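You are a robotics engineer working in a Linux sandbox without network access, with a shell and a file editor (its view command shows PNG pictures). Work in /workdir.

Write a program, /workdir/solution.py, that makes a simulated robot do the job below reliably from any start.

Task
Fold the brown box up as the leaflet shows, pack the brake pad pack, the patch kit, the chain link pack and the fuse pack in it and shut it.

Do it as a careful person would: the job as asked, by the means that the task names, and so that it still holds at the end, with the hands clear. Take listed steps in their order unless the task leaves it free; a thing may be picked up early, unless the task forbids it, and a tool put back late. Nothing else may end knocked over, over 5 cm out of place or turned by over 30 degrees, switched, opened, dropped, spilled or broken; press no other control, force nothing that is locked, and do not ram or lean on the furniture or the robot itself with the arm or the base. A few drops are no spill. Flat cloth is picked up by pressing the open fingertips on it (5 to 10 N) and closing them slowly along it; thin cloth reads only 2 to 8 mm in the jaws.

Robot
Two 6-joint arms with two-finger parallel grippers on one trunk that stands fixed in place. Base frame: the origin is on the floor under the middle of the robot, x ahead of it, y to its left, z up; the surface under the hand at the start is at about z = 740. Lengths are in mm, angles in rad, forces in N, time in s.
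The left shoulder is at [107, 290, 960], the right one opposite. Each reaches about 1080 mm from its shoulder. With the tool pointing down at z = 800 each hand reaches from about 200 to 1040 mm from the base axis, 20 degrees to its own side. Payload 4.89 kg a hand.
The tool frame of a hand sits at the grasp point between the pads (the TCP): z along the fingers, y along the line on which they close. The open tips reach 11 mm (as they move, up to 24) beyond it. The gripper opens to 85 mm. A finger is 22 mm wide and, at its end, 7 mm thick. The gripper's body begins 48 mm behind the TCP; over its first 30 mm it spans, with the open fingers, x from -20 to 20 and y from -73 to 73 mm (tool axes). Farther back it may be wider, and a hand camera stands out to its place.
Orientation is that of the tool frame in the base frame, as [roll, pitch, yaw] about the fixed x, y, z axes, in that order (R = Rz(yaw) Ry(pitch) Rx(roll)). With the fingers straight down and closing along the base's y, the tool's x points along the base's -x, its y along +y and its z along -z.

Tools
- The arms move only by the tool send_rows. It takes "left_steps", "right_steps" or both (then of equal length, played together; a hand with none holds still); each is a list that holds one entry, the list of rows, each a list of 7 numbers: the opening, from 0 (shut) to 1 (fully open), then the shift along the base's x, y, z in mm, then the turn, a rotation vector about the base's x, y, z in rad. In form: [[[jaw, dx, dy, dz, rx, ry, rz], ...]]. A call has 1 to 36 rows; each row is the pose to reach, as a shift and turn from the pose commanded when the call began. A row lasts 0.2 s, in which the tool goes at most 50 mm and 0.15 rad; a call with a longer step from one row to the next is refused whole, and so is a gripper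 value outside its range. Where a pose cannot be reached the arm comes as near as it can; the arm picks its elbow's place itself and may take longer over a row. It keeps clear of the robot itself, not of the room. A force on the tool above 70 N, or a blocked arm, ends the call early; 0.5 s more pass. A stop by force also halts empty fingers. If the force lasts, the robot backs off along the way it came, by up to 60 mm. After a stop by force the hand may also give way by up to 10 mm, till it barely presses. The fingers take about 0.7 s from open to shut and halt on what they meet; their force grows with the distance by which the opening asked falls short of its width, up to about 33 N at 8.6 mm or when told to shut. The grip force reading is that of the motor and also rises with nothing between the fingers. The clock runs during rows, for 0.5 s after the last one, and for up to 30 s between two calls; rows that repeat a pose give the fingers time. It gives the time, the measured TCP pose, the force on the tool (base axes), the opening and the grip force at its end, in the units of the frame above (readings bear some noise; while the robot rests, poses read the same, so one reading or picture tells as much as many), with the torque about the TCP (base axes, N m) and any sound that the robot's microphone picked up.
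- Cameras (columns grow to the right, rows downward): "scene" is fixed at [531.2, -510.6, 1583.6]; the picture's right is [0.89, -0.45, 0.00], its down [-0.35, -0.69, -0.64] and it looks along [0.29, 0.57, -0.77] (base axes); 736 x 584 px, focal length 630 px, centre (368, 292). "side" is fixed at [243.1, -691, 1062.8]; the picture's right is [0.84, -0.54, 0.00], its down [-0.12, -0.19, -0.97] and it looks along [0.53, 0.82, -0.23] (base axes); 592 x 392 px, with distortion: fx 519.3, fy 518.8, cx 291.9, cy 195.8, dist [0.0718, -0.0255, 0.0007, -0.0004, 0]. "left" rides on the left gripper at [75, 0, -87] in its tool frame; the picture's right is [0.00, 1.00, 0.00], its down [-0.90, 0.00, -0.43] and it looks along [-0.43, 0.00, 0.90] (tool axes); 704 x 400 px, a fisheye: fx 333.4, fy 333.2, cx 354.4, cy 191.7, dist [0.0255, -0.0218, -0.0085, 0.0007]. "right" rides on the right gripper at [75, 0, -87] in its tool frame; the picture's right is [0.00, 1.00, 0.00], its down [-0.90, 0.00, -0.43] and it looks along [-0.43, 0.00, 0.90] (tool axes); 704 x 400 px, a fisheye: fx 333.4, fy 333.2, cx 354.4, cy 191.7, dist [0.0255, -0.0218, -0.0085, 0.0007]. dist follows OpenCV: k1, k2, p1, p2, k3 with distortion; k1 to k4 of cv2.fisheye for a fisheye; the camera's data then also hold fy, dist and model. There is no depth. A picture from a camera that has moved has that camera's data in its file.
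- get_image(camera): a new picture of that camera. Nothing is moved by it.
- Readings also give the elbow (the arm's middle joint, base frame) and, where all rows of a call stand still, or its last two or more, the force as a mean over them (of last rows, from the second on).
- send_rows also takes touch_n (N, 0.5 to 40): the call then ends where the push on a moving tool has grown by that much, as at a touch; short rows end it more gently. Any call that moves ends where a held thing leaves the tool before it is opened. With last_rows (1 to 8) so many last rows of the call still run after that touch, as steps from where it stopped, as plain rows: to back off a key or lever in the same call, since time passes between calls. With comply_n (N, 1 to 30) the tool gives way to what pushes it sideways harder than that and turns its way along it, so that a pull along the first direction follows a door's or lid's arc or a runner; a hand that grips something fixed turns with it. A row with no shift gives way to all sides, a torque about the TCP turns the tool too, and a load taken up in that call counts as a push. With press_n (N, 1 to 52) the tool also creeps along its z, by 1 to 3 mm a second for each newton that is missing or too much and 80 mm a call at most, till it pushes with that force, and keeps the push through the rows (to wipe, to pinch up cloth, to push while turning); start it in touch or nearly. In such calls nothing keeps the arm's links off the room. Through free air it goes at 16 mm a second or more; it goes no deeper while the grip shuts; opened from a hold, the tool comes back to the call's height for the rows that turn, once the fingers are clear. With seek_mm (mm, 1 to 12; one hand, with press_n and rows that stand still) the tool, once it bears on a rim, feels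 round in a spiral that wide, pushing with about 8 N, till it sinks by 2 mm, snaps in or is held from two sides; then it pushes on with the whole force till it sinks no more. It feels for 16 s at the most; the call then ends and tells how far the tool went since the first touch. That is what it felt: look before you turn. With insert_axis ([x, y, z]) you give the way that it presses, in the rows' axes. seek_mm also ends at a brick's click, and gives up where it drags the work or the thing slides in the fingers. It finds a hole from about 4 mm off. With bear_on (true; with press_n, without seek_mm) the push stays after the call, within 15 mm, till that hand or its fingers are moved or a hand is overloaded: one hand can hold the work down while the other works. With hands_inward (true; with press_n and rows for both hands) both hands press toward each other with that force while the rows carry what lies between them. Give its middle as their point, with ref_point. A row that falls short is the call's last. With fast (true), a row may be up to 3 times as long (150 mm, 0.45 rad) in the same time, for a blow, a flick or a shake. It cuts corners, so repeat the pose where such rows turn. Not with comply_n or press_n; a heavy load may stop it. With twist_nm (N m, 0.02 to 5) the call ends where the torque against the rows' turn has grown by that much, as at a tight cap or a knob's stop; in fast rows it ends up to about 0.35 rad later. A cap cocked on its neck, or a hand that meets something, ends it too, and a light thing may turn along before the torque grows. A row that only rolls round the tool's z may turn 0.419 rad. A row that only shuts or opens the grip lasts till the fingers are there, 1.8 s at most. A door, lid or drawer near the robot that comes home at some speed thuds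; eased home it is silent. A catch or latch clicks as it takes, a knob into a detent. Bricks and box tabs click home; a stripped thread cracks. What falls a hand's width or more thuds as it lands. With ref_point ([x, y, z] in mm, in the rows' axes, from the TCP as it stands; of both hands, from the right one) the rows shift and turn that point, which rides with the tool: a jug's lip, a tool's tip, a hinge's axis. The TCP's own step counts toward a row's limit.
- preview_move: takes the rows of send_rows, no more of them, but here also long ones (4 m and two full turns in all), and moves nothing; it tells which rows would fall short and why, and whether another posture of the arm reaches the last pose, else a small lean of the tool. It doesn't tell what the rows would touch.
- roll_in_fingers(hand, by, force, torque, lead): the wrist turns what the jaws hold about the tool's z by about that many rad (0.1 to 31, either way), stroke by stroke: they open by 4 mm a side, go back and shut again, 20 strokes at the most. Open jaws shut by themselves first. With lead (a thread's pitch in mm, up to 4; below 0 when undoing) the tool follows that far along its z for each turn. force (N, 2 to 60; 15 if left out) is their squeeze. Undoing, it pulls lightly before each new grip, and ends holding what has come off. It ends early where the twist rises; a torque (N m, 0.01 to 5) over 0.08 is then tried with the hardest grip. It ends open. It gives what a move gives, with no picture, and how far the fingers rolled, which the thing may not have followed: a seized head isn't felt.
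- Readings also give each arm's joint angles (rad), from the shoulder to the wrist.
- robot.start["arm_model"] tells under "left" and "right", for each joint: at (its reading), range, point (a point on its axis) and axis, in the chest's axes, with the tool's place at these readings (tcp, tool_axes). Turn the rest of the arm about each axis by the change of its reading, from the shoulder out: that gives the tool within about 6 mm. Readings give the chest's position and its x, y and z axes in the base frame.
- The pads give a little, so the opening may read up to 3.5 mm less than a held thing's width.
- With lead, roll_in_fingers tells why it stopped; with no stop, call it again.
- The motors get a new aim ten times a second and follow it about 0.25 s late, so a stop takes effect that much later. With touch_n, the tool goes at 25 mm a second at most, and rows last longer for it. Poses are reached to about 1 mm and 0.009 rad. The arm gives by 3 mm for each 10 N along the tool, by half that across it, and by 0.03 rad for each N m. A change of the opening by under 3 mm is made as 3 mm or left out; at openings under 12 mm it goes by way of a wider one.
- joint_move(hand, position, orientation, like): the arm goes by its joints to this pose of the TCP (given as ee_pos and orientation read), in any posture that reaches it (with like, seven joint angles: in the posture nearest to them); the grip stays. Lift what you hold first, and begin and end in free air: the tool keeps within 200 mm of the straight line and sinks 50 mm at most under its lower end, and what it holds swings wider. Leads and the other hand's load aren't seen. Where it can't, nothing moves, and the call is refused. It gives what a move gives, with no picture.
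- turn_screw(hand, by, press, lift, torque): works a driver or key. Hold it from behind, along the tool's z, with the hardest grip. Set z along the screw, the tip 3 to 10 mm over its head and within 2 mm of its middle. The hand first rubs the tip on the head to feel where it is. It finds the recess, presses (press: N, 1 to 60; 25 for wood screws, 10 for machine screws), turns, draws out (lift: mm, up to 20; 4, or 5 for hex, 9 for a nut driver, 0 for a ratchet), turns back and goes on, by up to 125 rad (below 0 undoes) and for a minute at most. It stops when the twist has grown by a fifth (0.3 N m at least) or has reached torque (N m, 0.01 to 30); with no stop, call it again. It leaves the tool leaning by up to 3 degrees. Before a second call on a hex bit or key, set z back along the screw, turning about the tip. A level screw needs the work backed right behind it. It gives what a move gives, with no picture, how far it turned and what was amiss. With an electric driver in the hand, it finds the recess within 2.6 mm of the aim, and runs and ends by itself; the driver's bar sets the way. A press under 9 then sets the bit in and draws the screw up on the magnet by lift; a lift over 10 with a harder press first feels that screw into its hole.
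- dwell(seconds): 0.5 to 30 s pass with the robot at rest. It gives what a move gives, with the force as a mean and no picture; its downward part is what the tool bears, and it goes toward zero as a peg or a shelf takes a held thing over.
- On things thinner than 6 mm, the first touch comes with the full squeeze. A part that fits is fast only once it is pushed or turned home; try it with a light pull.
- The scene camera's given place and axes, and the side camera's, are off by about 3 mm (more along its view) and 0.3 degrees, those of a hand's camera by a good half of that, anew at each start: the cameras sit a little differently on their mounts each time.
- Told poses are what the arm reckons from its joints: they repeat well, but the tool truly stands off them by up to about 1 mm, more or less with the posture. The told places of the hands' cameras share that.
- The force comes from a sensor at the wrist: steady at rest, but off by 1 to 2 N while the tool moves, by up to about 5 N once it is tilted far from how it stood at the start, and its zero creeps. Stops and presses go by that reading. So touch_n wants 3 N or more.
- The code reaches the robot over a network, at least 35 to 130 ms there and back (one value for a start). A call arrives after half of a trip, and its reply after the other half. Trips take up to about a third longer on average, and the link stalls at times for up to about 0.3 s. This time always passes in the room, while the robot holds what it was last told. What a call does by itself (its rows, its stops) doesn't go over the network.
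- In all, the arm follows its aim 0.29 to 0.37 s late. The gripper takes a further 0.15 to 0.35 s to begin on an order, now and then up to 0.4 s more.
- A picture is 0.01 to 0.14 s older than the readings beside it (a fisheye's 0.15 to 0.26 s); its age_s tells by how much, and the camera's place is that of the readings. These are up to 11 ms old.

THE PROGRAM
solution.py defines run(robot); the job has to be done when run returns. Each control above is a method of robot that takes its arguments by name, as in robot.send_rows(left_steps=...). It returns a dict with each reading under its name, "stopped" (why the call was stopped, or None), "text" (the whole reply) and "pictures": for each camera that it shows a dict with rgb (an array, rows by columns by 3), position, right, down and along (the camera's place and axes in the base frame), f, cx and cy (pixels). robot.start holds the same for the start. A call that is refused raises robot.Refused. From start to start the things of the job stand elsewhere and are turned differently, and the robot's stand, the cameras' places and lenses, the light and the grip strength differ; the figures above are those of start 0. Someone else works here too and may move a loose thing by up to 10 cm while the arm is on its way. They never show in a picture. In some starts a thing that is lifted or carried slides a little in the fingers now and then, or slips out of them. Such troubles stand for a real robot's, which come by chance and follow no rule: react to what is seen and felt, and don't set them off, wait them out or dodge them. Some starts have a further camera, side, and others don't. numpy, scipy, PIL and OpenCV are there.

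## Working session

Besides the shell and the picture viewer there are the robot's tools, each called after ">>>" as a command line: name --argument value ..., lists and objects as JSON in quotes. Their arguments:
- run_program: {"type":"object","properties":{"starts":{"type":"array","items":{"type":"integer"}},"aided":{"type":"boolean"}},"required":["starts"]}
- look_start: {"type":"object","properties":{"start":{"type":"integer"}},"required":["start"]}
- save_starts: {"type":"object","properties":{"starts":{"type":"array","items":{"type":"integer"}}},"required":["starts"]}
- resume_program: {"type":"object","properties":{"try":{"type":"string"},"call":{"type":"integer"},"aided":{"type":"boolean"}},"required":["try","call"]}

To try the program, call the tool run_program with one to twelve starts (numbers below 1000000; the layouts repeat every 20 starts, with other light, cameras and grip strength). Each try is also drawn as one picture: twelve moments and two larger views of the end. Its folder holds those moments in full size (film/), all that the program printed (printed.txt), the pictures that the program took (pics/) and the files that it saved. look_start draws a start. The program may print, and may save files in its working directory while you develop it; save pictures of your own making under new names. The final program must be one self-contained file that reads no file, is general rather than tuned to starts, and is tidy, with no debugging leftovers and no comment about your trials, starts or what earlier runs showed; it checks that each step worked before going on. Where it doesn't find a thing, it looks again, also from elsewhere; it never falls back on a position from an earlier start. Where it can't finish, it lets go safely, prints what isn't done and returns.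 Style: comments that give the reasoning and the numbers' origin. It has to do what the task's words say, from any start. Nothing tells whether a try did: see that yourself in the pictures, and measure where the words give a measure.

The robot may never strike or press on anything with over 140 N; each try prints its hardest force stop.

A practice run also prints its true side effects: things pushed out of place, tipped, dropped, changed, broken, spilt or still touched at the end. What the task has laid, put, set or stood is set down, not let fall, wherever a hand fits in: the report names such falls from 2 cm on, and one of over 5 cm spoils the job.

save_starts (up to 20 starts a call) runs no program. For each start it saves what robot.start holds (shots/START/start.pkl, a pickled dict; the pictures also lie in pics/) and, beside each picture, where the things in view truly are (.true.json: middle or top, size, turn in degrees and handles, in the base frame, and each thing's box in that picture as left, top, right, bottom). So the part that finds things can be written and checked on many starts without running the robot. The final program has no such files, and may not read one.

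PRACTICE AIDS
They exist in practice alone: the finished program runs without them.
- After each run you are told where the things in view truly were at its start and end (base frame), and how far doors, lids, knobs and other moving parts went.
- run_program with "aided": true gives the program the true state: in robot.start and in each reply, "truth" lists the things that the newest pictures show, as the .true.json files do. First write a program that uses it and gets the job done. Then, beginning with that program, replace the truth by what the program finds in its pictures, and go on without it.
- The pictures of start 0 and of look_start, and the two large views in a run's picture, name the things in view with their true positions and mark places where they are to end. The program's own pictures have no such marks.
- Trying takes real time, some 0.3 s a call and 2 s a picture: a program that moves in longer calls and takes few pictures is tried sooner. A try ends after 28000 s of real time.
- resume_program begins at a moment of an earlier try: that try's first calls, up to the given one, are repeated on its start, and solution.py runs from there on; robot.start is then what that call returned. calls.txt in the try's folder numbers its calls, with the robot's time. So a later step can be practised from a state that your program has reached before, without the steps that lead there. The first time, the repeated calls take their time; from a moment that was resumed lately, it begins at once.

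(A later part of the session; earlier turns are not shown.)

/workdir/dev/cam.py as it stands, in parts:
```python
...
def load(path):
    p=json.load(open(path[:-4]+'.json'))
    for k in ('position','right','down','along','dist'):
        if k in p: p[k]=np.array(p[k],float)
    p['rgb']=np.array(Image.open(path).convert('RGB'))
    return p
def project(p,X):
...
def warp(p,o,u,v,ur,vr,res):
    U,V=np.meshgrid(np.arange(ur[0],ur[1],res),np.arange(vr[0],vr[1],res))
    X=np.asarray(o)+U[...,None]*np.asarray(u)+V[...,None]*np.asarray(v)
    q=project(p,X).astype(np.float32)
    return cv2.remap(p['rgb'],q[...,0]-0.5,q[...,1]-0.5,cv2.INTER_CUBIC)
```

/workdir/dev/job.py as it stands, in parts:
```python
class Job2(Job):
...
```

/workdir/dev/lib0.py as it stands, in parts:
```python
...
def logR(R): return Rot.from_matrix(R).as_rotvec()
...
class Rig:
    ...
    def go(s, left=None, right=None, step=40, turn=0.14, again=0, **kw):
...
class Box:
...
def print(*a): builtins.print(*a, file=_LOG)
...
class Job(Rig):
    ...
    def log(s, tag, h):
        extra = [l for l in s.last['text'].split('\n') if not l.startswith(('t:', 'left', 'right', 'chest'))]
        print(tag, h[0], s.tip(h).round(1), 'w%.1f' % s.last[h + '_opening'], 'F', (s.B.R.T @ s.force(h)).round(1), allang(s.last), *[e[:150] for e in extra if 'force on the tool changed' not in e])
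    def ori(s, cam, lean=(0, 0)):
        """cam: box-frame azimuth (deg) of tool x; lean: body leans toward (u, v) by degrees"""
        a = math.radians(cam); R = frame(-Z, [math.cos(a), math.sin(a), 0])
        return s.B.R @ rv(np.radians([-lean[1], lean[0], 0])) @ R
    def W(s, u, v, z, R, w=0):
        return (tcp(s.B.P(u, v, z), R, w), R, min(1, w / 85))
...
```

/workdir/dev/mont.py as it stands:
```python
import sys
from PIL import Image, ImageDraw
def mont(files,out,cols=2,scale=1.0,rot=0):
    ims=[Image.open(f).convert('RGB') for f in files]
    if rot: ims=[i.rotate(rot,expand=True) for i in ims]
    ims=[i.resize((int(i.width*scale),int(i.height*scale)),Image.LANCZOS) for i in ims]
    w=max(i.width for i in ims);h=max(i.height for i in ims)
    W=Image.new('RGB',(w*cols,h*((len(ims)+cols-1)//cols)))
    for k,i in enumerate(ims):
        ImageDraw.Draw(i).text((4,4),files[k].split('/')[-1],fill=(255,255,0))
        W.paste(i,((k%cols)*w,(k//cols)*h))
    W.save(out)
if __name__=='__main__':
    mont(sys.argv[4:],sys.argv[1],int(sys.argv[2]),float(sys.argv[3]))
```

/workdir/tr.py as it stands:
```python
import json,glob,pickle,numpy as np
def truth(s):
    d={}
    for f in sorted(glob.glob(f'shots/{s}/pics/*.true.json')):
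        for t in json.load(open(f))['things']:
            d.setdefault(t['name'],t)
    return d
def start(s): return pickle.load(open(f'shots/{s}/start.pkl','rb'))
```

```bash
cd /workdir && ls runs/022_start4 runs/022_start4/pics && python3 -c "
from tr import *
import json
for k,t in truth(0).items(): print(k,t)
s=start(0)
print(s.keys()); print(s['arm_model'])
print({k:(v if k!='rgb' else v.shape) for k,v in s['pictures']['right'].items()})
print(s['text'])
"; cat runs/022_start4/printed.txt | tail -20; tail -5 runs/022_start4/calls.txt
```

```text
runs/022_start4:
calls.txt
film
film.png
log.txt
pics
printed.txt
solution.py

runs/022_start4/pics:
225_scene.json
225_scene.png
233_scene.json
233_scene.png
234_left.json
234_left.png
237_left.json
237_left.png
239_left.json
239_left.png
241_scene.json
241_scene.png
242_left.json
242_left.png
254_scene.json
254_scene.png
255_left.json
255_left.png
257_scene.json
257_scene.png
258_side.json
258_side.png
brown box {'name': 'brown box', 'centre': [745.0, 79.0, 741.0], 'size': [193.0, 173.0, 3.0], 'yaw': -173.0, 'tilt': 0, 'foot_top_z': [740.0, 743.0], 'box': [131, 251, 241, 333]}
brake pad pack {'name': 'brake pad pack', 'centre': [613.0, 309.0, 750.0], 'size': [66.0, 46.0, 20.0], 'yaw': 145.0, 'tilt': 0, 'foot_top_z': [740.0, 760.0], 'box': [270, 222, 319, 272]}
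brown box inside {'name': 'brown box inside', 'top': [746.0, 77.0, 743.0], 'size': [166.0, 136.0], 'yaw': -173.0}
patch kit {'name': 'patch kit', 'centre': [689.0, 413.0, 750.0], 'size': [72.0, 36.0, 21.0], 'yaw': -157.0, 'tilt': 0, 'foot_top_z': [740.0, 761.0], 'box': [343, 263, 379, 306]}
chain link pack {'name': 'chain link pack', 'centre': [881.0, 408.0, 749.0], 'size': [54.0, 38.0, 18.0], 'yaw': -44.0, 'tilt': 0, 'foot_top_z': [740.0, 758.0], 'box': [342, 342, 374, 367]}
fuse pack {'name': 'fuse pack', 'centre': [710.0, 325.0, 749.0], 'size': [56.0, 40.0, 19.0], 'yaw': 78.0, 'tilt': 0, 'foot_top_z': [740.0, 759.0], 'box': [291, 280, 329, 309]}
brown box right back ear {'name': 'brown box right back ear', 'centre': [638.0, -45.0, 741.0], 'handles': [[645.0, -65.0, 741.0]], 'moves': 'turns', 'axis': [-0.99, -0.12, 0.0], 'pivot': [634.0, -18.0, 741.0], 'now': 0.0, 'shut_open': [90.0, 0.0], 'box': [105, 235, 133, 259]}
brown box right lid wing {'name': 'brown box right lid wing', 'centre': [661.0, -153.0, 741.0], 'handles': [[648.0, -166.0, 741.0]], 'moves': 'turns', 'axis': [-0.12, 0.99, 0.0], 'pivot': [680.0, -147.0, 741.0], 'now': 0.0, 'shut_open': [90.0, 0.0], 'box': [67, 240, 114, 266]}
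brown box right side {'name': 'brown box right side', 'centre': [625.0, 65.0, 741.0], 'moves': 'turns', 'axis': [-0.12, 0.99, 0.0], 'pivot': [650.0, 68.0, 741.0], 'now': 0.0, 'shut_open': [90.0, 0.0], 'box': [123, 227, 206, 264]}
brown box back wall {'name': 'brown box back wall', 'centre': [758.0, -31.0, 741.0], 'moves': 'turns', 'axis': [-0.99, -0.12, 0.0], 'pivot': [756.0, -7.0, 741.0], 'now': -0.0, 'shut_open': [90.0, 0.0], 'box': [115, 255, 160, 318]}
brown box lid {'name': 'brown box lid', 'centre': [771.0, -137.0, 741.0], 'moves': 'turns', 'axis': [-0.99, -0.12, 0.0], 'pivot': [761.0, -56.0, 741.0], 'now': 0.0, 'shut_open': [90.0, 0.0], 'box': [69, 253, 150, 328]}
brown box right front ear {'name': 'brown box right front ear', 'centre': [612.0, 177.0, 741.0], 'handles': [[614.0, 200.0, 741.0]], 'moves': 'turns', 'axis': [0.99, 0.12, 0.0], 'pivot': [615.0, 148.0, 741.0], 'now': -0.0, 'shut_open': [90.0, 0.0], 'box': [197, 229, 234, 255]}
brown box lid flap {'name': 'brown box lid flap', 'centre': [783.0, -237.0, 741.0], 'handles': [[784.0, -250.0, 741.0]], 'moves': 'turns', 'axis': [-0.99, -0.12, 0.0], 'pivot': [780.0, -217.0, 741.0], 'now': 0.0, 'shut_open': [90.0, 0.0], 'box': [63, 260, 102, 318]}
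brown box front wall {'name': 'brown box front wall', 'centre': [732.0, 190.0, 741.0], 'moves': 'turns', 'axis': [0.99, 0.12, 0.0], 'pivot': [735.0, 165.0, 741.0], 'now': -0.0, 'shut_open': [90.0, 0.0], 'box': [231, 282, 265, 334]}
brown box left lid wing {'name': 'brown box left lid wing', 'centre': [881.0, -127.0, 741.0], 'handles': [[897.0, -136.0, 741.0]], 'moves': 'turns', 'axis': [0.12, -0.99, 0.0], 'pivot': [862.0, -126.0, 741.0], 'now': 0.0, 'shut_open': [90.0, 0.0]}
brown box left back ear {'name': 'brown box left back ear', 'centre': [879.0, -17.0, 741.0], 'handles': [[871.0, -39.0, 741.0]], 'moves': 'turns', 'axis': [-0.99, -0.12, 0.0], 'pivot': [876.0, 11.0, 741.0], 'now': 0.0, 'shut_open': [90.0, 0.0]}
dict_keys(['stopped', 'text', 't', 'left_ee_pos', 'left_orientation', 'left_force', 'left_wrist_torque', 'left_opening', 'left_grip_force', 'left_joint angles', 'left_elbow', 'right_ee_pos', 'right_orientation', 'right_force', 'right_wrist_torque', 'right_opening', 'right_grip_force', 'right_joint angles', 'right_elbow', 'chest position', 'chest axes', 'pictures', 'arm_model'])
{'left': {'at': [-0.34889, -0.45029, 0.0, 2.0745, 1.62438, 1.57045, -0.34889], 'range': [[-2.96706, 2.96706], [-1.65806, 1.95477], [0.0, 0.0], [0.03491, 2.86234], [-1.15192, 4.76475], [-2.96706, 2.96706], [-3.05433, 3.05433]], 'point': [[60.0, 420.0, 0.0], [107.2, 290.3, 0.0], [107.2, 290.3, 0.0], [-111.4, 350.2, 382.7], [256.5, 484.0, 361.7], [299.9, 364.7, 361.7], [393.9, 398.8, 261.7]], 'axis': [[0.0, 0.0, -1.0], [-0.3418, 0.9398, 0.0], [0.0, 0.0, 0.0], [-0.3418, 0.9398, 0.0], [0.3418, -0.9398, 0.0], [0.9398, 0.3418, 0.0001], [-0.0002, 0.0003, 1.0]], 'slides': [False, False, False, False, False, False, False], 'tcp': [393.9, 398.8, 119.7], 'tool_axes': [[-1.0, 0.0, -0.0002], [0.0, 1.0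, -0.0003], [0.0002, -0.0003, -1.0]]}, 'right': {'at': [0.37245, 0.24592, 0.0, 1.57446, 1.82177, 1.57027, 0.37228], 'range': [[-2.96706, 2.96706], [-1.65806, 1.95477], [0.0, 0.0], [0.03491, 2.86234], [-1.15192, 4.76475], [-2.96706, 2.96706], [-3.05433, 3.05433]], 'point': [[60.0, -420.0, 0.0], [9.8, -291.5, 0.0], [9.8, -291.5, 0.0], [153.8, -375.8, 412.2], [507.6, -237.6, 315.4], [461.4, -119.3, 315.4], [554.6, -82.8, 215.5]], 'axis': [[0.0, 0.0, 1.0], [-0.3639, 0.9314, 0.0], [0.0, 0.0, 0.0], [-0.3639, 0.9314, 0.0], [0.3639, -0.9314, 0.0], [-0.9314, -0.3639, -0.0012], [0.001, 0.0009, -1.0]], 'slides': [False, False, False, False, False, False, False], 'tcp': [554.8, -82.7, 73.4], 'tool_axes': [[-1.0, -0.0002, -0.001], [-0.0002, 1.0, 0.0009], [0.001, 0.0009, -1.0]]}}
{'position': array([ 479.6,  -83.3, 1120.3]), 'right': array([ 3.e-04,  1.e+00, -5.e-04]), 'down': array([ 0.903 , -0.    ,  0.4298]), 'along': array([ 4.298e-01, -5.000e-04, -9.030e-01]), 'f': 333.4, 'cx': 354.4, 'cy': 191.7, 'fy': 333.2, 'dist': array([ 0.0255, -0.0218, -0.0085,  0.0007]), 'model': 'fisheye', 'age_s': 0.152, 'rgb': (400, 704, 3)}
t: 0.0
left_ee_pos: [393.9, 398.8, 1079.7]
left_orientation: [3.141, 0.0, -3.142]
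left_force: [0.0, 0.0, 0.0]
left_wrist_torque: [0.0, 0.0, 0.0]
left_opening: 85.3
left_grip_force: 0.0
left_joint angles: [-0.349, -0.45, 0.0, 2.075, 1.625, 1.571, -0.349]
left_elbow: [-110.9, 349.8, 1343.0]
right_ee_pos: [554.8, -82.6, 1033.4]
right_orientation: [-3.142, 0.001, -3.141]
right_force: [0.0, 0.0, 0.0]
right_wrist_torque: [0.0, 0.0, 0.0]
right_opening: 85.3
right_grip_force: 0.1
right_joint angles: [0.372, 0.246, 0.0, 1.574, 1.822, 1.571, 0.372]
right_elbow: [154.0, -376.0, 1372.0]
chest position: [0.0, -0.1, 960.0]
chest axes: [[1.0, 0.0, 0.0], [0.0, 1.0, 0.0], [0.0, 0.0, 1.0]]
205 491.6 s get_image
206 491.6 s get_image
207 512.2 s dwell
208 512.2 s get_image
209 512.3 s get_image
```

```bash
cd /workdir && python3 dev/mont.py v/b.png 3 0.75 runs/011_start4/pics/*right.png runs/017_start4/pics/*left.png runs/022_start4/pics/*left.png; ls runs/011_start4/pics runs/017_start4/pics | head -40; python3 -c "
from tr import *
for s in range(20):
    S=start(s); print(s, S['left_ee_pos'],S['right_ee_pos'], np.round(S['left_joint angles'],2), np.round(S['right_joint angles'],2), list(S['pictures']), S.get('chest position'))
"
```

```text
runs/011_start4/pics:
000_left.json
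000_left.png
000_right.json
000_right.png
000_scene.json
000_scene.png
000_side.json
000_side.png
062_scene.json
062_scene.png
079_scene.json
079_scene.png
080_right.json
080_right.png
092_scene.json
092_scene.png
093_right.json
093_right.png
102_right.json
102_right.png
112_right.json
112_right.png
120_right.json
120_right.png
123_scene.json
123_scene.png
124_right.json
124_right.png

runs/017_start4/pics:
120_scene.json
120_scene.png
121_side.json
121_side.png
122_left.json
122_left.png
134_left.json
134_left.png
138_scene.json
0 [393.9, 398.8, 1079.7] [554.8, -82.6, 1033.4] [-0.35 -0.45  0.    2.08  1.62  1.57 -0.35] [0.37 0.25 0.   1.57 1.82 1.57 0.37] ['scene', 'right', 'left', 'side'] [0.0, -0.1, 960.0]
1 [472.3, 441.8, 988.7] [560.4, 18.6, 1001.6] [-0.38 -0.17  0.    2.13  1.96  1.57 -0.38] [0.52 0.42 0.   1.42 1.84 1.57 0.52] ['scene', 'right', 'left', 'side'] [0.0, 0.2, 960.1]
2 [527.9, 394.2, 1048.9] [553.4, -90.2, 1013.7] [-0.24 -0.08  0.    1.88  1.81  1.57 -0.23] [0.36 0.25 0.   1.62 1.87 1.57 0.36] ['scene', 'right', 'left', 'side'] [-0.1, 0.0, 960.0]
3 [486.9, 425.3, 1010.1] [591.5, -96.2, 1064.7] [-0.33 -0.15  0.    2.06  1.9   1.57 -0.33] [0.33 0.29 0.   1.44 1.73 1.57 0.33] ['scene', 'right', 'left', 'side'] [0.2, -0.1, 959.8]
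4 [468.4, 446.4, 1000.0] [560.8, 3.1, 1045.5] [-0.4  -0.19  0.    2.12  1.92  1.57 -0.4 ] [0.5  0.38 0.   1.37 1.74 1.57 0.5 ] ['scene', 'right', 'left', 'side'] [-0.0, -0.0, 959.8]
5 [429.2, 420.1, 1057.8] [559.9, -22.7, 975.7] [-0.37 -0.34  0.    2.07  1.72  1.57 -0.37] [0.46 0.38 0.   1.55 1.93 1.57 0.46] ['scene', 'right', 'left', 'side'] [-0.0, 0.1, 959.6]
6 [448.0, 567.9, 979.8] [555.6, 80.4, 1034.6] [-0.69 -0.16  0.    2.14  1.99  1.57 -0.69] [0.6  0.5  0.   1.22 1.72 1.57 0.6 ] ['scene', 'right', 'left', 'side'] [-0.2, 0.0, 960.0]
7 [374.6, 525.0, 1047.6] [559.6, 22.6, 1079.3] [-0.74 -0.45  0.    2.16  1.71  1.57 -0.74] [0.52 0.39 0.   1.26 1.65 1.57 0.52] ['scene', 'right', 'left', 'side'] [-0.1, 0.1, 960.0]
8 [532.9, 476.6, 1053.1] [558.2, -52.2, 1027.1] [-0.4  -0.06  0.    1.86  1.8   1.57 -0.4 ] [0.42 0.3  0.   1.52 1.82 1.57 0.42] ['scene', 'right', 'left', 'side'] [0.2, 0.1, 960.0]
9 [382.2, 410.4, 1076.5] [559.8, -24.9, 995.1] [-0.4  -0.49  0.    2.1   1.62  1.57 -0.4 ] [0.46 0.36 0.   1.52 1.88 1.57 0.46] ['scene', 'right', 'left', 'side'] [-0.0, -0.1, 959.9]
10 [367.0, 494.6, 1042.3] [559.8, 30.6, 987.8] [-0.68 -0.5   0.    2.19  1.7   1.57 -0.68] [0.53 0.45 0.   1.42 1.86 1.57 0.53] ['scene', 'right', 'left', 'side'] [0.1, 0.1, 960.0]
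11 [578.2, 472.8, 1010.8] [603.7, -35.2, 973.3] [-0.36  0.08  0.    1.83  1.91  1.57 -0.36] [0.41 0.44 0.   1.46 1.9  1.57 0.41] ['scene', 'right', 'left', 'side'] [-0.1, 0.1, 959.9]
12 [409.9, 436.3, 983.8] [652.0, -54.0, 994.0] [-0.44 -0.35  0.    2.26  1.92  1.57 -0.44] [0.36 0.5  0.   1.32 1.82 1.57 0.36] ['scene', 'right', 'left', 'side'] [0.1, 0.2, 960.0]
13 [436.6, 352.0, 1052.3] [560.1, -23.7, 1030.2] [-0.18 -0.3   0.    2.06  1.75  1.57 -0.18] [0.46 0.34 0.   1.46 1.8  1.57 0.46] ['scene', 'right', 'left', 'side'] [-0.0, 0.0, 959.8]
14 [501.2, 408.6, 1001.1] [560.1, 25.1, 1030.7] [-0.28 -0.11  0.    2.04  1.94  1.57 -0.28] [0.52 0.41 0.   1.35 1.77 1.57 0.52] ['scene', 'right', 'left', 'side'] [0.0, -0.0, 959.9]
15 [629.7, 424.1, 1050.5] [557.0, -64.3, 1067.8] [-0.24  0.17  0.    1.62  1.79  1.57 -0.24] [0.4  0.26 0.   1.47 1.73 1.57 0.4 ] ['scene', 'right', 'left', 'side'] [-0.1, -0.0, 960.0]
16 [515.4, 584.2, 1017.1] [466.3, 86.3, 1070.6] [-0.63 -0.01  0.    1.91  1.9   1.57 -0.63] [0.69 0.35 0.   1.34 1.69 1.57 0.69] ['scene', 'right', 'left', 'side'] [-0.0, 0.2, 960.0]
17 [460.2, 320.7, 1077.4] [559.4, -35.6, 1023.9] [-0.09 -0.23  0.    1.94  1.71  1.57 -0.09] [0.44 0.32 0.   1.5  1.82 1.57 0.44] ['scene', 'right', 'left', 'side'] [-0.1, 0.0, 960.1]
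18 [468.8, 410.7, 1030.8] [560.9, 6.3, 1000.5] [-0.31 -0.22  0.    2.05  1.84  1.57 -0.31] [0.5  0.4  0.   1.45 1.85 1.57 0.5 ] ['scene', 'right', 'left', 'side'] [0.1, -0.0, 960.1]
19 [390.0, 402.7, 1072.4] [560.6, 27.3, 1046.2] [-0.36 -0.46  0.    2.1   1.64  1.57 -0.37] [0.53 0.41 0.   1.31 1.73 1.57 0.53] ['scene', 'right', 'left', 'side'] [0.2, 0.1, 959.9]
```

View /workdir/v/b.png

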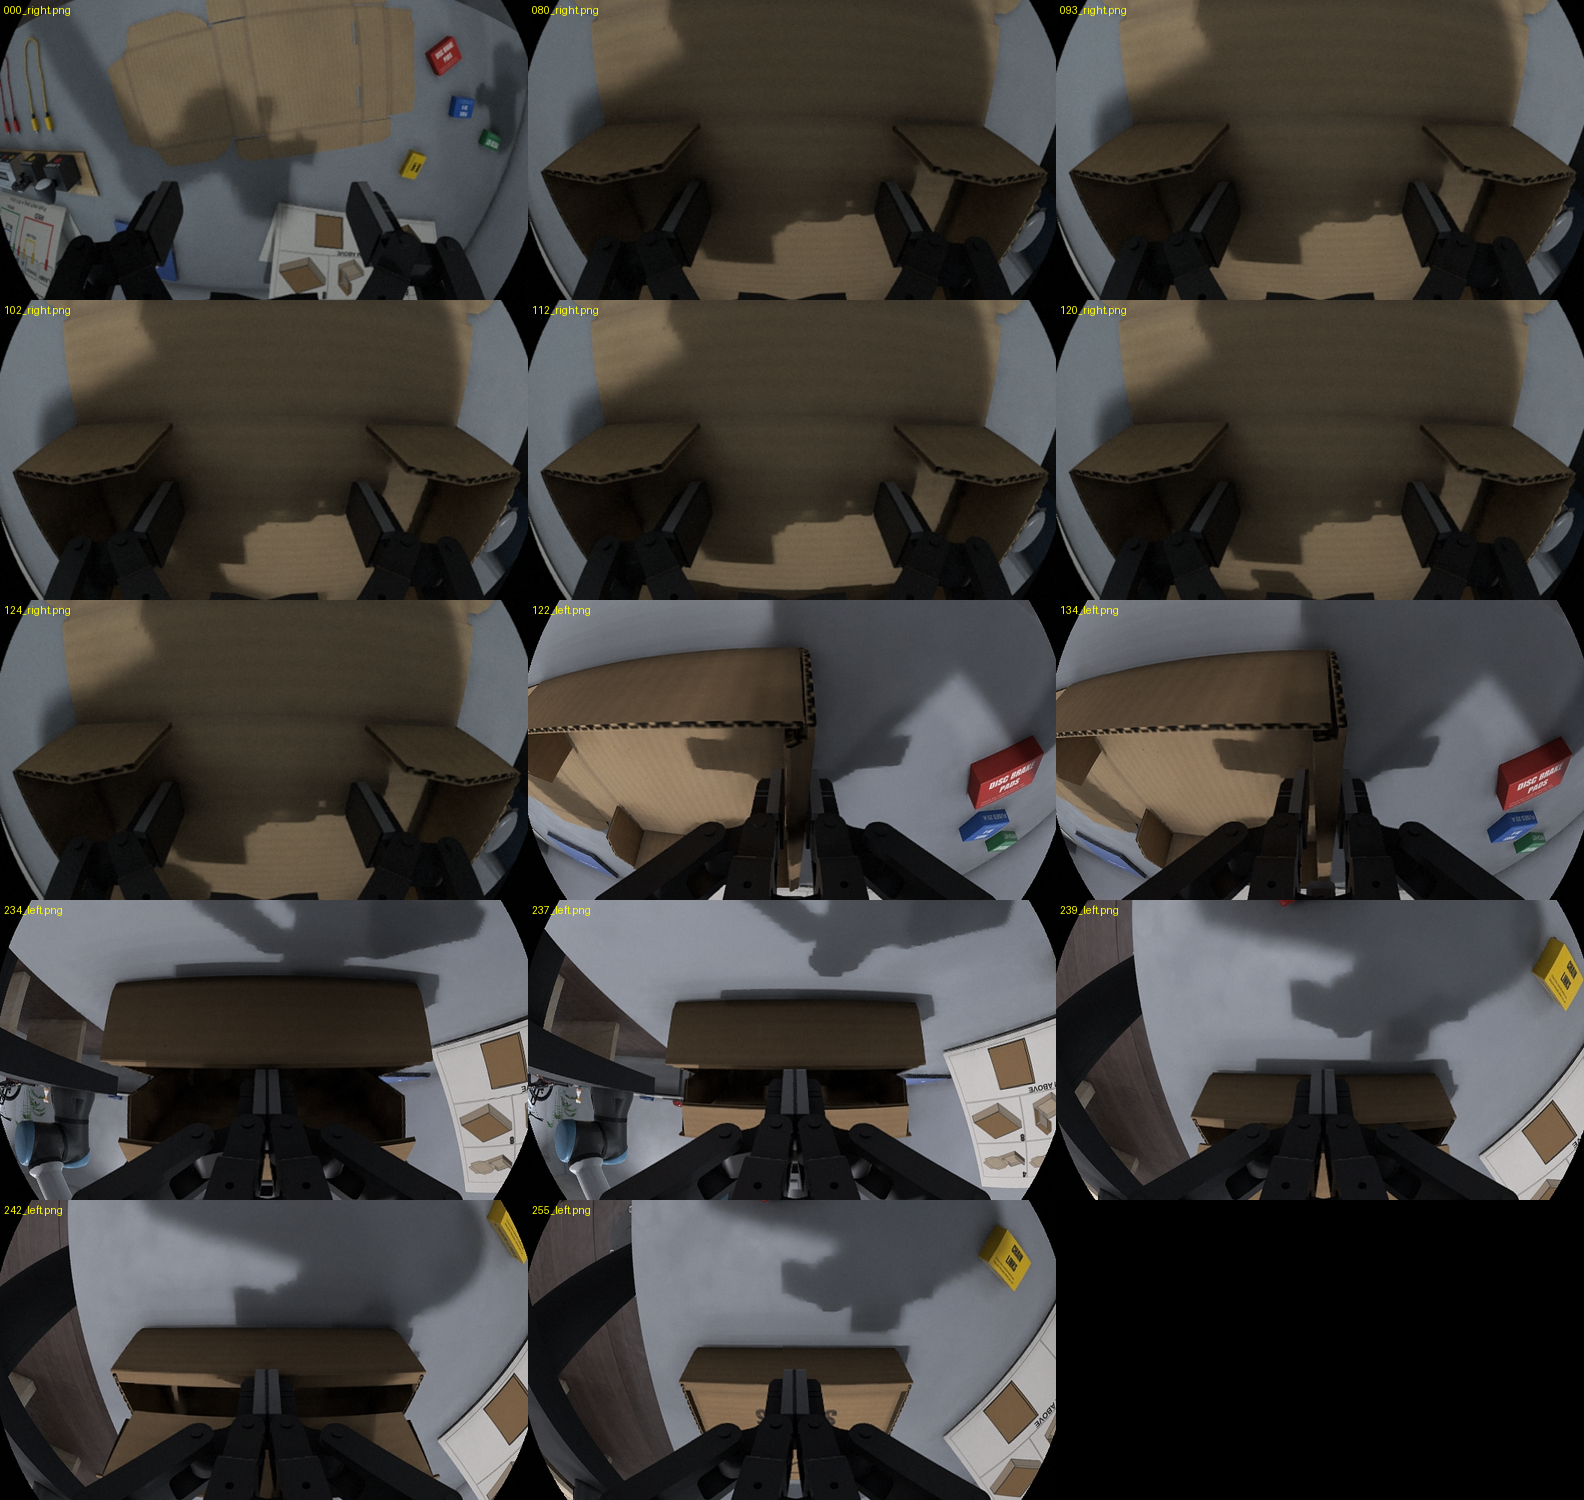

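```bash
cd /workdir
cat > dev/e8.py <<'EOF'
def run(robot):
    import pickle
    g = Job2(robot)
    g.B = Box((620, 60), 0.0)
    out = []
    def row(h, w): return [w[2]] + list(map(float, w[0] - g.p[h])) + list(map(float, logR(w[1] @ g.R[h].T)))
    def pv(tag, L, R):
        r = robot.preview_move(left_steps=[[row('left', w) for w in L]], right_steps=[[row('right', w) for w in R]])
        out.append((tag, L[-1], R[-1], r['text'])); return r
    g.go(left=[g.W(0, 300, 260, g.ori(180), 85)], right=[g.W(0, -300, 260, g.ori(180), 85)])
    for az in (90, 60, 30, 0, 120, 150, 180):
        for cl, cr, w in ((180, 180, 0), (180, 180, 85), (90, -90, 85)):
            for d in range(200, 60, -10):
                a = math.radians(az); u, v = d / 2 * math.cos(a), d / 2 * math.sin(a)
                L = [g.W(u, v + 200, 30, g.ori(cl), w), g.W(u, v, 30, g.ori(cl), w)]
                R = [g.W(-u, -v - 200, 30, g.ori(cr), w), g.W(-u, -v, 30, g.ori(cr), w)]
                r = pv((az, cl, cr, w, d), L, R)
                if d == 200 and az == 90 and w == 0: print(r.keys(), r['text'])
                if 'short' in r['text'] and 'no row' not in r['text'].lower():
                    print(az, cl, cr, w, d, r['text'].replace('\n', ' | ')[:300]); break
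    pickle.dump(out, open('pv.pkl', 'wb'))
EOF
cat dev/lib0.py dev/job.py dev/e8.py > solution.py
```

```text
(no output)
```

>>> run_program --starts '[4]' --aided true

```text
start 4: the program ran to its end; ended at 12 s after 211 calls; force stops 0; side effects: none; picture: runs/023_start4/film.png
truly, at the start (base frame, mm): brown box middle [545.0, 73.0, 741.0], turned -171.0 degrees; brake pad pack middle [493.0, 322.0, 750.0], turned 130.0 degrees; brown box inside top [545.0, 71.0, 743.0], turned -171.0 degrees; patch kit middle [657.0, 532.0, 750.0], turned -102.0 degrees; chain link pack middle [714.0, 300.0, 749.0], turned -15.0 degrees; fuse pack middle [586.0, 395.0, 749.0], turned -88.0 degrees; brown box back wall middle [563.0, -37.0, 741.0], turned to -0.0 degrees (shut 90.0, open 0.0); brown box left back ear middle [682.0, -17.0, 741.0], turned to 0.0 degrees (shut 90.0, open 0.0); brown box right back ear middle [443.0, -56.0, 741.0], turned to 0.0 degrees (shut 90.0, open 0.0); brown box left side middle [664.0, 92.0, 741.0], turned to 0.0 degrees (shut 90.0, open 0.0); brown box inner wall middle [518.0, 237.0, 741.0], turned to -0.0 degrees (shut 90.0, open 0.0); brown box right side middle [425.0, 53.0, 741.0], turned to 0.0 degrees (shut 90.0, open 0.0); brown box lid middle [580.0, -142.0, 741.0], turned to 0.0 degrees (shut 90.0, open 0.0); brown box wall top middle [522.0, 210.0, 741.0], turned to -0.0 degrees (shut 90.0, open 0.0); brown box front wall middle [527.0, 182.0, 741.0], turned to -0.0 degrees (shut 90.0, open 0.0); brown box left lid wing middle [690.0, -127.0, 741.0], turned to 0.0 degrees (shut 90.0, open 0.0)
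truly, at the end (base frame, mm): brown box middle [545.0, 73.0, 741.0], turned -171.0 degrees; brake pad pack middle [493.0, 322.0, 750.0], turned 130.0 degrees; brown box inside top [545.0, 71.0, 743.0], turned -171.0 degrees; patch kit middle [657.0, 532.0, 750.0], turned -102.0 degrees; chain link pack middle [714.0, 300.0, 749.0], turned -15.0 degrees; fuse pack middle [586.0, 395.0, 749.0], turned -88.0 degrees; brown box lid flap middle [597.0, -242.0, 741.0], turned to 0.0 degrees (shut 90.0, open 0.0); brown box lid middle [580.0, -142.0, 741.0], turned to 0.0 degrees (shut 90.0, open 0.0); brown box left lid wing middle [690.0, -127.0, 741.0], turned to 0.0 degrees (shut 90.0, open 0.0); brown box left front ear middle [646.0, 203.0, 741.0], turned to -0.0 degrees (shut 90.0, open 0.0); brown box inner wall middle [518.0, 237.0, 741.0], turned to -0.0 degrees (shut 90.0, open 0.0); brown box right lid wing middle [471.0, -163.0, 741.0], turned to 0.0 degrees (shut 90.0, open 0.0); brown box wall top middle [522.0, 210.0, 741.0], turned to -0.0 degrees (shut 90.0, open 0.0); brown box front wall middle [527.0, 182.0, 741.0], turned to -0.0 degrees (shut 90.0, open 0.0); brown box back wall middle [563.0, -37.0, 741.0], turned to -0.0 degrees (shut 90.0, open 0.0); brown box left back ear middle [682.0, -17.0, 741.0], turned to 0.0 degrees (shut 90.0, open 0.0)
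truly, parts that move: brown box back wall turns from 90 (shut) to 0 (open) degrees: -0 at the start, -0 to -0 on the way, -0 at the end; brown box left back ear turns from 90 (shut) to 0 (open) degrees: 0 at the start, 0 to 0 on the way, 0 at the end; brown box right back ear turns from 90 (shut) to 0 (open) degrees: 0 at the start, 0 to 0 on the way, 0 at the end; brown box left side turns from 90 (shut) to 0 (open) degrees: 0 at the start, 0 to 0 on the way, 0 at the end; brown box inner wall turns from 90 (shut) to 0 (open) degrees: -0 at the start, -0 to -0 on the way, -0 at the end; brown box right side turns from 90 (shut) to 0 (open) degrees: 0 at the start, 0 to 0 on the way, 0 at the end; brown box lid turns from 90 (shut) to 0 (open) degrees: 0 at the start, 0 to 0 on the way, 0 at the end; brown box wall top turns from 90 (shut) to 0 (open) degrees: -0 at the start, -0 to -0 on the way, -0 at the end
```

```bash
cd /workdir && ./lg 330 | head -50
```

```text
dict_keys(['stopped', 'text', 'every row is in reach', 'truth', 'pictures']) every row is in reach
90 180 180 0 70 left hand would fall short: row 2 (row 2: the arm would meet the other arm; short by 12.0 mm and 0.0 rad; another posture of the arm reaches the last pose)
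90 180 180 85 70 left hand would fall short: row 2 (row 2: the arm would meet the other arm; short by 12.0 mm and 0.0 rad; another posture of the arm reaches the last pose)
90 90 -90 85 70 left hand would fall short: row 2 (row 2: the arm would meet the other arm; short by 12.0 mm and 0.0 rad; another posture of the arm reaches the last pose)
60 180 180 0 80 left hand would fall short: row 2 (row 2: the arm would meet the other arm; short by 3.0 mm and 0.0 rad; another posture of the arm reaches the last pose)
60 180 180 85 80 left hand would fall short: row 2 (row 2: the arm would meet the other arm; short by 3.0 mm and 0.0 rad; another posture of the arm reaches the last pose)
60 90 -90 85 80 left hand would fall short: row 2 (row 2: the arm would meet the other arm; short by 3.0 mm and 0.0 rad; another posture of the arm reaches the last pose)
30 180 180 0 100 left hand would fall short: row 2 (row 2: the arm would meet the other arm; short by 6.0 mm and 0.0 rad; another posture of the arm reaches the last pose)
30 180 180 85 100 left hand would fall short: row 2 (row 2: the arm would meet the other arm; short by 6.0 mm and 0.0 rad; another posture of the arm reaches the last pose)
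30 90 -90 85 100 left hand would fall short: row 2 (row 2: the arm would meet the other arm; short by 6.0 mm and 0.0 rad; another posture of the arm reaches the last pose)
0 180 180 0 190 left hand would fall short: row 2 (row 2: the arm would meet the other arm; short by 5.0 mm and 0.0 rad; another posture of the arm reaches the last pose)
0 180 180 85 190 left hand would fall short: row 2 (row 2: the arm would meet the other arm; short by 5.0 mm and 0.0 rad; another posture of the arm reaches the last pose)
0 90 -90 85 190 left hand would fall short: row 2 (row 2: the arm would meet the other arm; short by 5.0 mm and 0.0 rad; another posture of the arm reaches the last pose)
120 180 180 0 80 left hand would fall short: row 2 (row 2: the arm would meet the other arm; short by 3.0 mm and 0.0 rad; another posture of the arm reaches the last pose)
120 180 180 85 80 left hand would fall short: row 2 (row 2: the arm would meet the other arm; short by 3.0 mm and 0.0 rad; another posture of the arm reaches the last pose)
120 90 -90 85 80 left hand would fall short: row 2 (row 2: the arm would meet the other arm; short by 3.0 mm and 0.0 rad; another posture of the arm reaches the last pose)
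150 180 180 0 90 left hand would fall short: row 2 (row 2: the arm would meet the other arm; short by 5.0 mm and 0.0 rad; another posture of the arm reaches the last pose)
150 180 180 85 90 left hand would fall short: row 2 (row 2: the arm would meet the other arm; short by 5.0 mm and 0.0 rad; another posture of the arm reaches the last pose)
150 90 -90 85 90 left hand would fall short: row 2 (row 2: the arm would meet the other arm; short by 5.0 mm and 0.0 rad; another posture of the arm reaches the last pose)
180 180 180 0 160 left hand would fall short: row 2 (row 2: the arm would meet the other arm; short by 7.0 mm and 0.0 rad; another posture of the arm reaches the last pose)
180 180 180 85 160 left hand would fall short: row 2 (row 2: the arm would meet the other arm; short by 7.0 mm and 0.0 rad; another posture of the arm reaches the last pose)
180 90 -90 85 160 left hand would fall short: row 2 (row 2: the arm would meet the other arm; short by 7.0 mm and 0.0 rad; another posture of the arm reaches the last pose)
```

```bash
cd /workdir && cat > dev/colstat.py <<'EOF'
import sys; sys.path[:0]=['.','dev']
from tr import *; from cam import *
import math
def samp(p,X):
    q=project(p,X); h,w=p['rgb'].shape[:2]
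    ok=(q[:,0]>0)&(q[:,0]<w-1)&(q[:,1]>0)&(q[:,1]<(h*0.6 if p.get('model')=='fisheye' else h-1))&((X-p['position'])@p['along']>50)
    q=q[ok].astype(int); return p['rgb'][q[:,1],q[:,0]].astype(float)
def ch(c): 
    c=c+6; return np.log(c[:,0]/c[:,2]), np.log(c[:,1]**2/c[:,0]/c[:,2])/2
for s in range(20):
    T=truth(s); b=T['brown box']; a=math.radians(b['yaw']+180); R=np.array([[math.cos(a),-math.sin(a)],[math.sin(a),math.cos(a)]])
    line='%2d'%s
    for cam in ('right','left'):
        p=load(f'shots/{s}/pics/000_{cam}.png')
        def P(uv): return np.c_[np.array(uv)@R.T+b['centre'][:2],np.full(len(uv),742)]
        card=samp(p,P([(u,v) for u in range(-85,86,10) for v in range(-320,180,10)]))
        tab=samp(p,P([(u,v) for u in range(-60,86,5) for v in list(range(-370,-350,4))+list(range(200,222,4))]))
        if len(card)<20 or len(tab)<20: continue
        a1,b1=ch(card); a2,b2=ch(tab)
        line+=' | %s card %.2f..%.2f g%.2f L%3d..%3d tab %.2f..%.2f g%.2f L%3d..%3d'%(cam[0],*np.percentile(a1,[5,95]),np.median(b1),*np.percentile(card.mean(1),[5,95]),*np.percentile(a2,[5,95]),np.median(b2),*np.percentile(tab.mean(1),[5,95]))
    print(line)
EOF
python3 dev/colstat.py; python3 dev/mont.py v/b.png 4 0.56 $(for s in 0 3 6 7 9 12 15 19; do echo shots/$s/pics/000_right.png shots/$s/pics/000_left.png; done)
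```

```text
 0 | r card 0.36..0.41 g0.02 L 92..129 tab -0.27..-0.08 g-0.03 L 86..143
 1 | r card 0.47..0.56 g0.04 L 63..118 tab -0.01..0.07 g-0.01 L 73..111 | l card 0.41..0.46 g0.05 L 57..105 tab -0.05..-0.03 g0.00 L 85..101
 2 | r card 0.44..0.51 g0.08 L 66..112 tab -0.03..0.02 g0.03 L 57..116 | l card 0.46..0.52 g0.07 L 88..143 tab -0.09..0.04 g0.01 L103..149
 3 | r card 0.38..0.43 g0.07 L 76..137 tab -0.09..-0.03 g0.02 L 89..148 | l card 0.37..0.43 g0.06 L 97..174 tab -0.08..-0.03 g0.01 L120..174
 4 | r card 0.31..0.38 g0.06 L 58..101 tab -0.17..-0.10 g0.01 L 62..100 | l card 0.34..0.39 g0.03 L 84..141 tab -0.14..0.31 g-0.02 L 92..143
 5 | r card 0.43..0.47 g0.04 L124..188 tab -0.02..0.01 g-0.01 L134..197 | l card 0.55..0.62 g0.03 L105..156 tab 0.11..0.15 g-0.02 L111..162
 6 | r card 0.42..0.48 g0.05 L 85..134 tab -0.05..1.30 g0.00 L 74..133 | l card 0.35..0.40 g0.06 L107..155 tab -0.08..1.48 g0.28 L 77..145
 7 | r card 0.38..0.42 g0.03 L 98..121 tab -0.09..-0.07 g-0.02 L100..137 | l card 0.36..0.42 g0.06 L102..125 tab -0.09..-0.04 g0.01 L108..148
 8 | r card 0.42..0.51 g0.04 L101..125 tab -0.02..0.02 g-0.01 L119..126
 9 | r card 0.34..0.40 g0.05 L 70..144 tab -0.14..-0.07 g-0.00 L 90..142 | l card 0.37..0.41 g0.04 L100..184 tab -0.11..0.11 g-0.01 L 27..187
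10 | r card 0.34..0.39 g0.05 L128..151 tab -0.10..-0.07 g-0.00 L116..152 | l card 0.47..0.51 g0.02 L109..128 tab 0.04..0.09 g-0.03 L 97..130
11 | r card 0.45..0.52 g0.05 L 69..117 tab -0.01..0.02 g0.01 L 89..116 | l card 0.49..0.55 g0.06 L 70..120 tab 0.04..0.06 g0.02 L 95..116
12 | r card 0.46..0.52 g0.06 L 63..119 tab -0.02..0.03 g0.02 L 79..126
13 | r card 0.33..0.38 g0.06 L121..197 tab -0.12..-0.10 g0.01 L187..214 | l card 0.28..0.43 g0.06 L 92..144 tab -0.07..-0.05 g0.01 L138..146
14 | r card 0.19..0.26 g0.01 L 94..135 tab -0.24..-0.23 g-0.03 L134..163 | l card 0.41..0.47 g0.05 L 86..123 tab -0.03..-0.01 g0.00 L120..129
15 | r card 0.29..0.36 g0.06 L 57..114 tab -0.16..-0.11 g0.01 L 83..119 | l card 0.32..0.42 g0.05 L 64..127 tab -0.11..-0.06 g0.00 L 98..134
16 | r card 0.49..0.54 g0.06 L 96..150 tab 0.03..0.06 g0.00 L121..149 | l card 0.44..0.49 g0.07 L 92..147 tab -0.01..0.02 g0.01 L142..155
17 | r card 0.34..0.42 g0.04 L 87..125 tab -0.12..-0.07 g-0.00 L116..136 | l card 0.42..0.48 g0.04 L 92..126 tab -0.04..0.00 g0.00 L119..136
18 | r card 0.35..0.41 g0.02 L 80..131 tab -0.10..-0.06 g-0.03 L111..158 | l card 0.36..0.41 g0.02 L 91..143 tab -0.09..-0.06 g-0.02 L121..168
19 | r card 0.48..0.53 g0.04 L 77..122 tab 0.02..0.04 g-0.01 L 95..132 | l card 0.45..0.50 g0.05 L106..154 tab -0.01..0.22 g-0.01 L 60..163
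```

View /workdir/v/b.png

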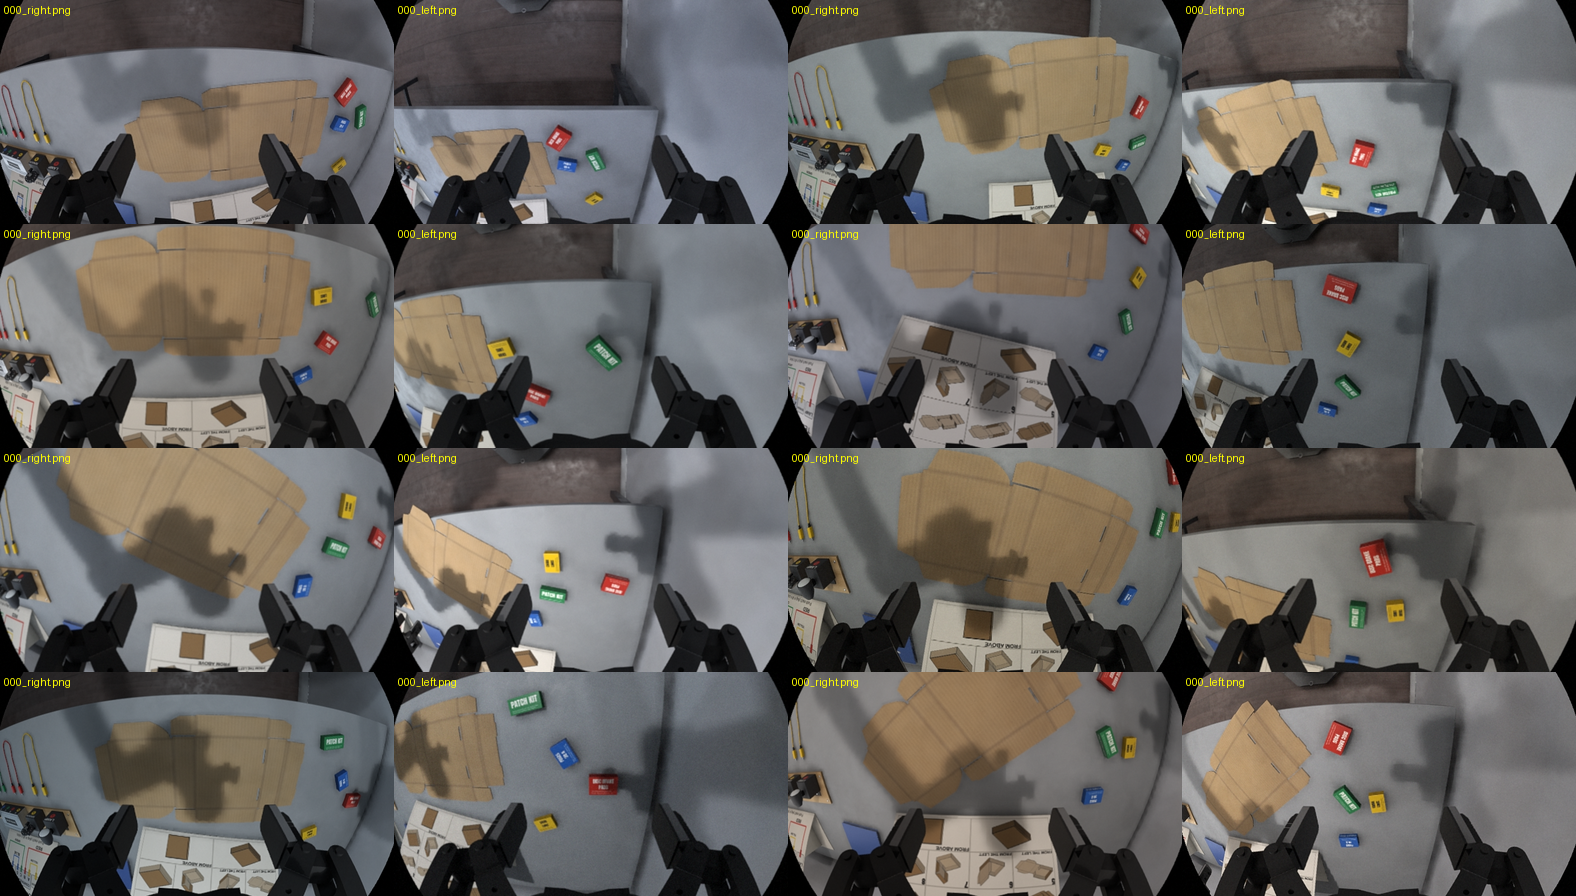

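```bash
cd /workdir && cat > dev/wall.py <<'EOF'
import sys; sys.path[:0]=['.','dev']
from tr import *; from cam import *
tiles=[]
for s in range(20):
    T=truth(s)
    p=load(f'shots/{s}/pics/000_left.png')
    im=warp(p,[0,0,740],[0,-1,0],[-1,0,0],(-900,-200),(-1000,-250),2.5).copy()
    for y in range(300,900,100):
        x=int((900-y)/2.5); cv2.line(im,(x,0),(x,12),(255,255,0),1); cv2.putText(im,str(y//100),(x-4,26),0,.45,(255,255,0),1)
    cv2.putText(im,str(s),(5,290),0,.7,(255,0,0),2); tiles.append(im)
    print(s,[ (n[:5],*map(int,T[n]['centre'][:2])) for n in T if n.endswith(('pack','kit'))], [ (n,T[n].get('centre')) for n in T if 'brown' not in n and not n.endswith(('pack','kit'))][:3])
Image.fromarray(np.vstack([np.hstack(tiles[i:i+5]) for i in range(0,20,5)])).save('v/b.png')
EOF
python3 dev/wall.py
```

```text
0 [('brake', 613, 309), ('patch', 689, 413), ('chain', 881, 408), ('fuse ', 710, 325)] []
1 [('brake', 541, 448), ('patch', 608, 334), ('chain', 499, 347), ('fuse ', 768, 355)] []
2 [('brake', 767, 265), ('patch', 575, 341), ('chain', 735, 397), ('fuse ', 831, 356)] []
3 [('brake', 707, 381), ('patch', 843, 440), ('chain', 857, 278), ('fuse ', 945, 416)] []
4 [('brake', 493, 322), ('patch', 657, 532), ('chain', 714, 300), ('fuse ', 586, 395)] []
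5 [('brake', 394, 404), ('patch', 632, 394), ('chain', 499, 366), ('fuse ', 719, 363)] []
6 [('brake', 694, 430), ('patch', 573, 593), ('chain', 566, 372), ('fuse ', 800, 381)] []
7 [('brake', 382, 441), ('patch', 653, 438), ('chain', 517, 451), ('fuse ', 755, 360)] [('box leaflet', [787.0, -12.0, 873.0])]
8 [('brake', 711, 415), ('patch', 939, 471), ('chain', 612, 412), ('fuse ', 920, 368)] []
9 [('brake', 590, 470), ('patch', 624, 299), ('chain', 522, 309), ('fuse ', 726, 228)] []
10 [('brake', 646, 541), ('patch', 546, 561), ('chain', 536, 370), ('fuse ', 710, 368)] []
11 [('brake', 604, 331), ('patch', 725, 444), ('chain', 881, 292), ('fuse ', 864, 432)] []
12 [('brake', 497, 430), ('patch', 646, 383), ('chain', 633, 472), ('fuse ', 862, 346)] [('box leaflet', [979.0, 20.0, 873.0])]
13 [('brake', 882, 452), ('patch', 644, 388), ('chain', 832, 255), ('fuse ', 872, 352)] []
14 [('brake', 664, 297), ('patch', 579, 386), ('chain', 685, 429), ('fuse ', 835, 205)] []
15 [('brake', 756, 452), ('patch', 567, 288), ('chain', 874, 301), ('fuse ', 681, 366)] []
16 [('brake', 451, 460), ('patch', 699, 341), ('chain', 758, 544), ('fuse ', 552, 547)] []
17 [('brake', 884, 374), ('patch', 645, 424), ('chain', 765, 309), ('fuse ', 852, 239)] []
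18 [('brake', 515, 318), ('patch', 741, 426), ('chain', 602, 293), ('fuse ', 562, 399)] []
19 [('brake', 406, 308), ('patch', 569, 318), ('chain', 576, 397), ('fuse ', 716, 310)] []
```

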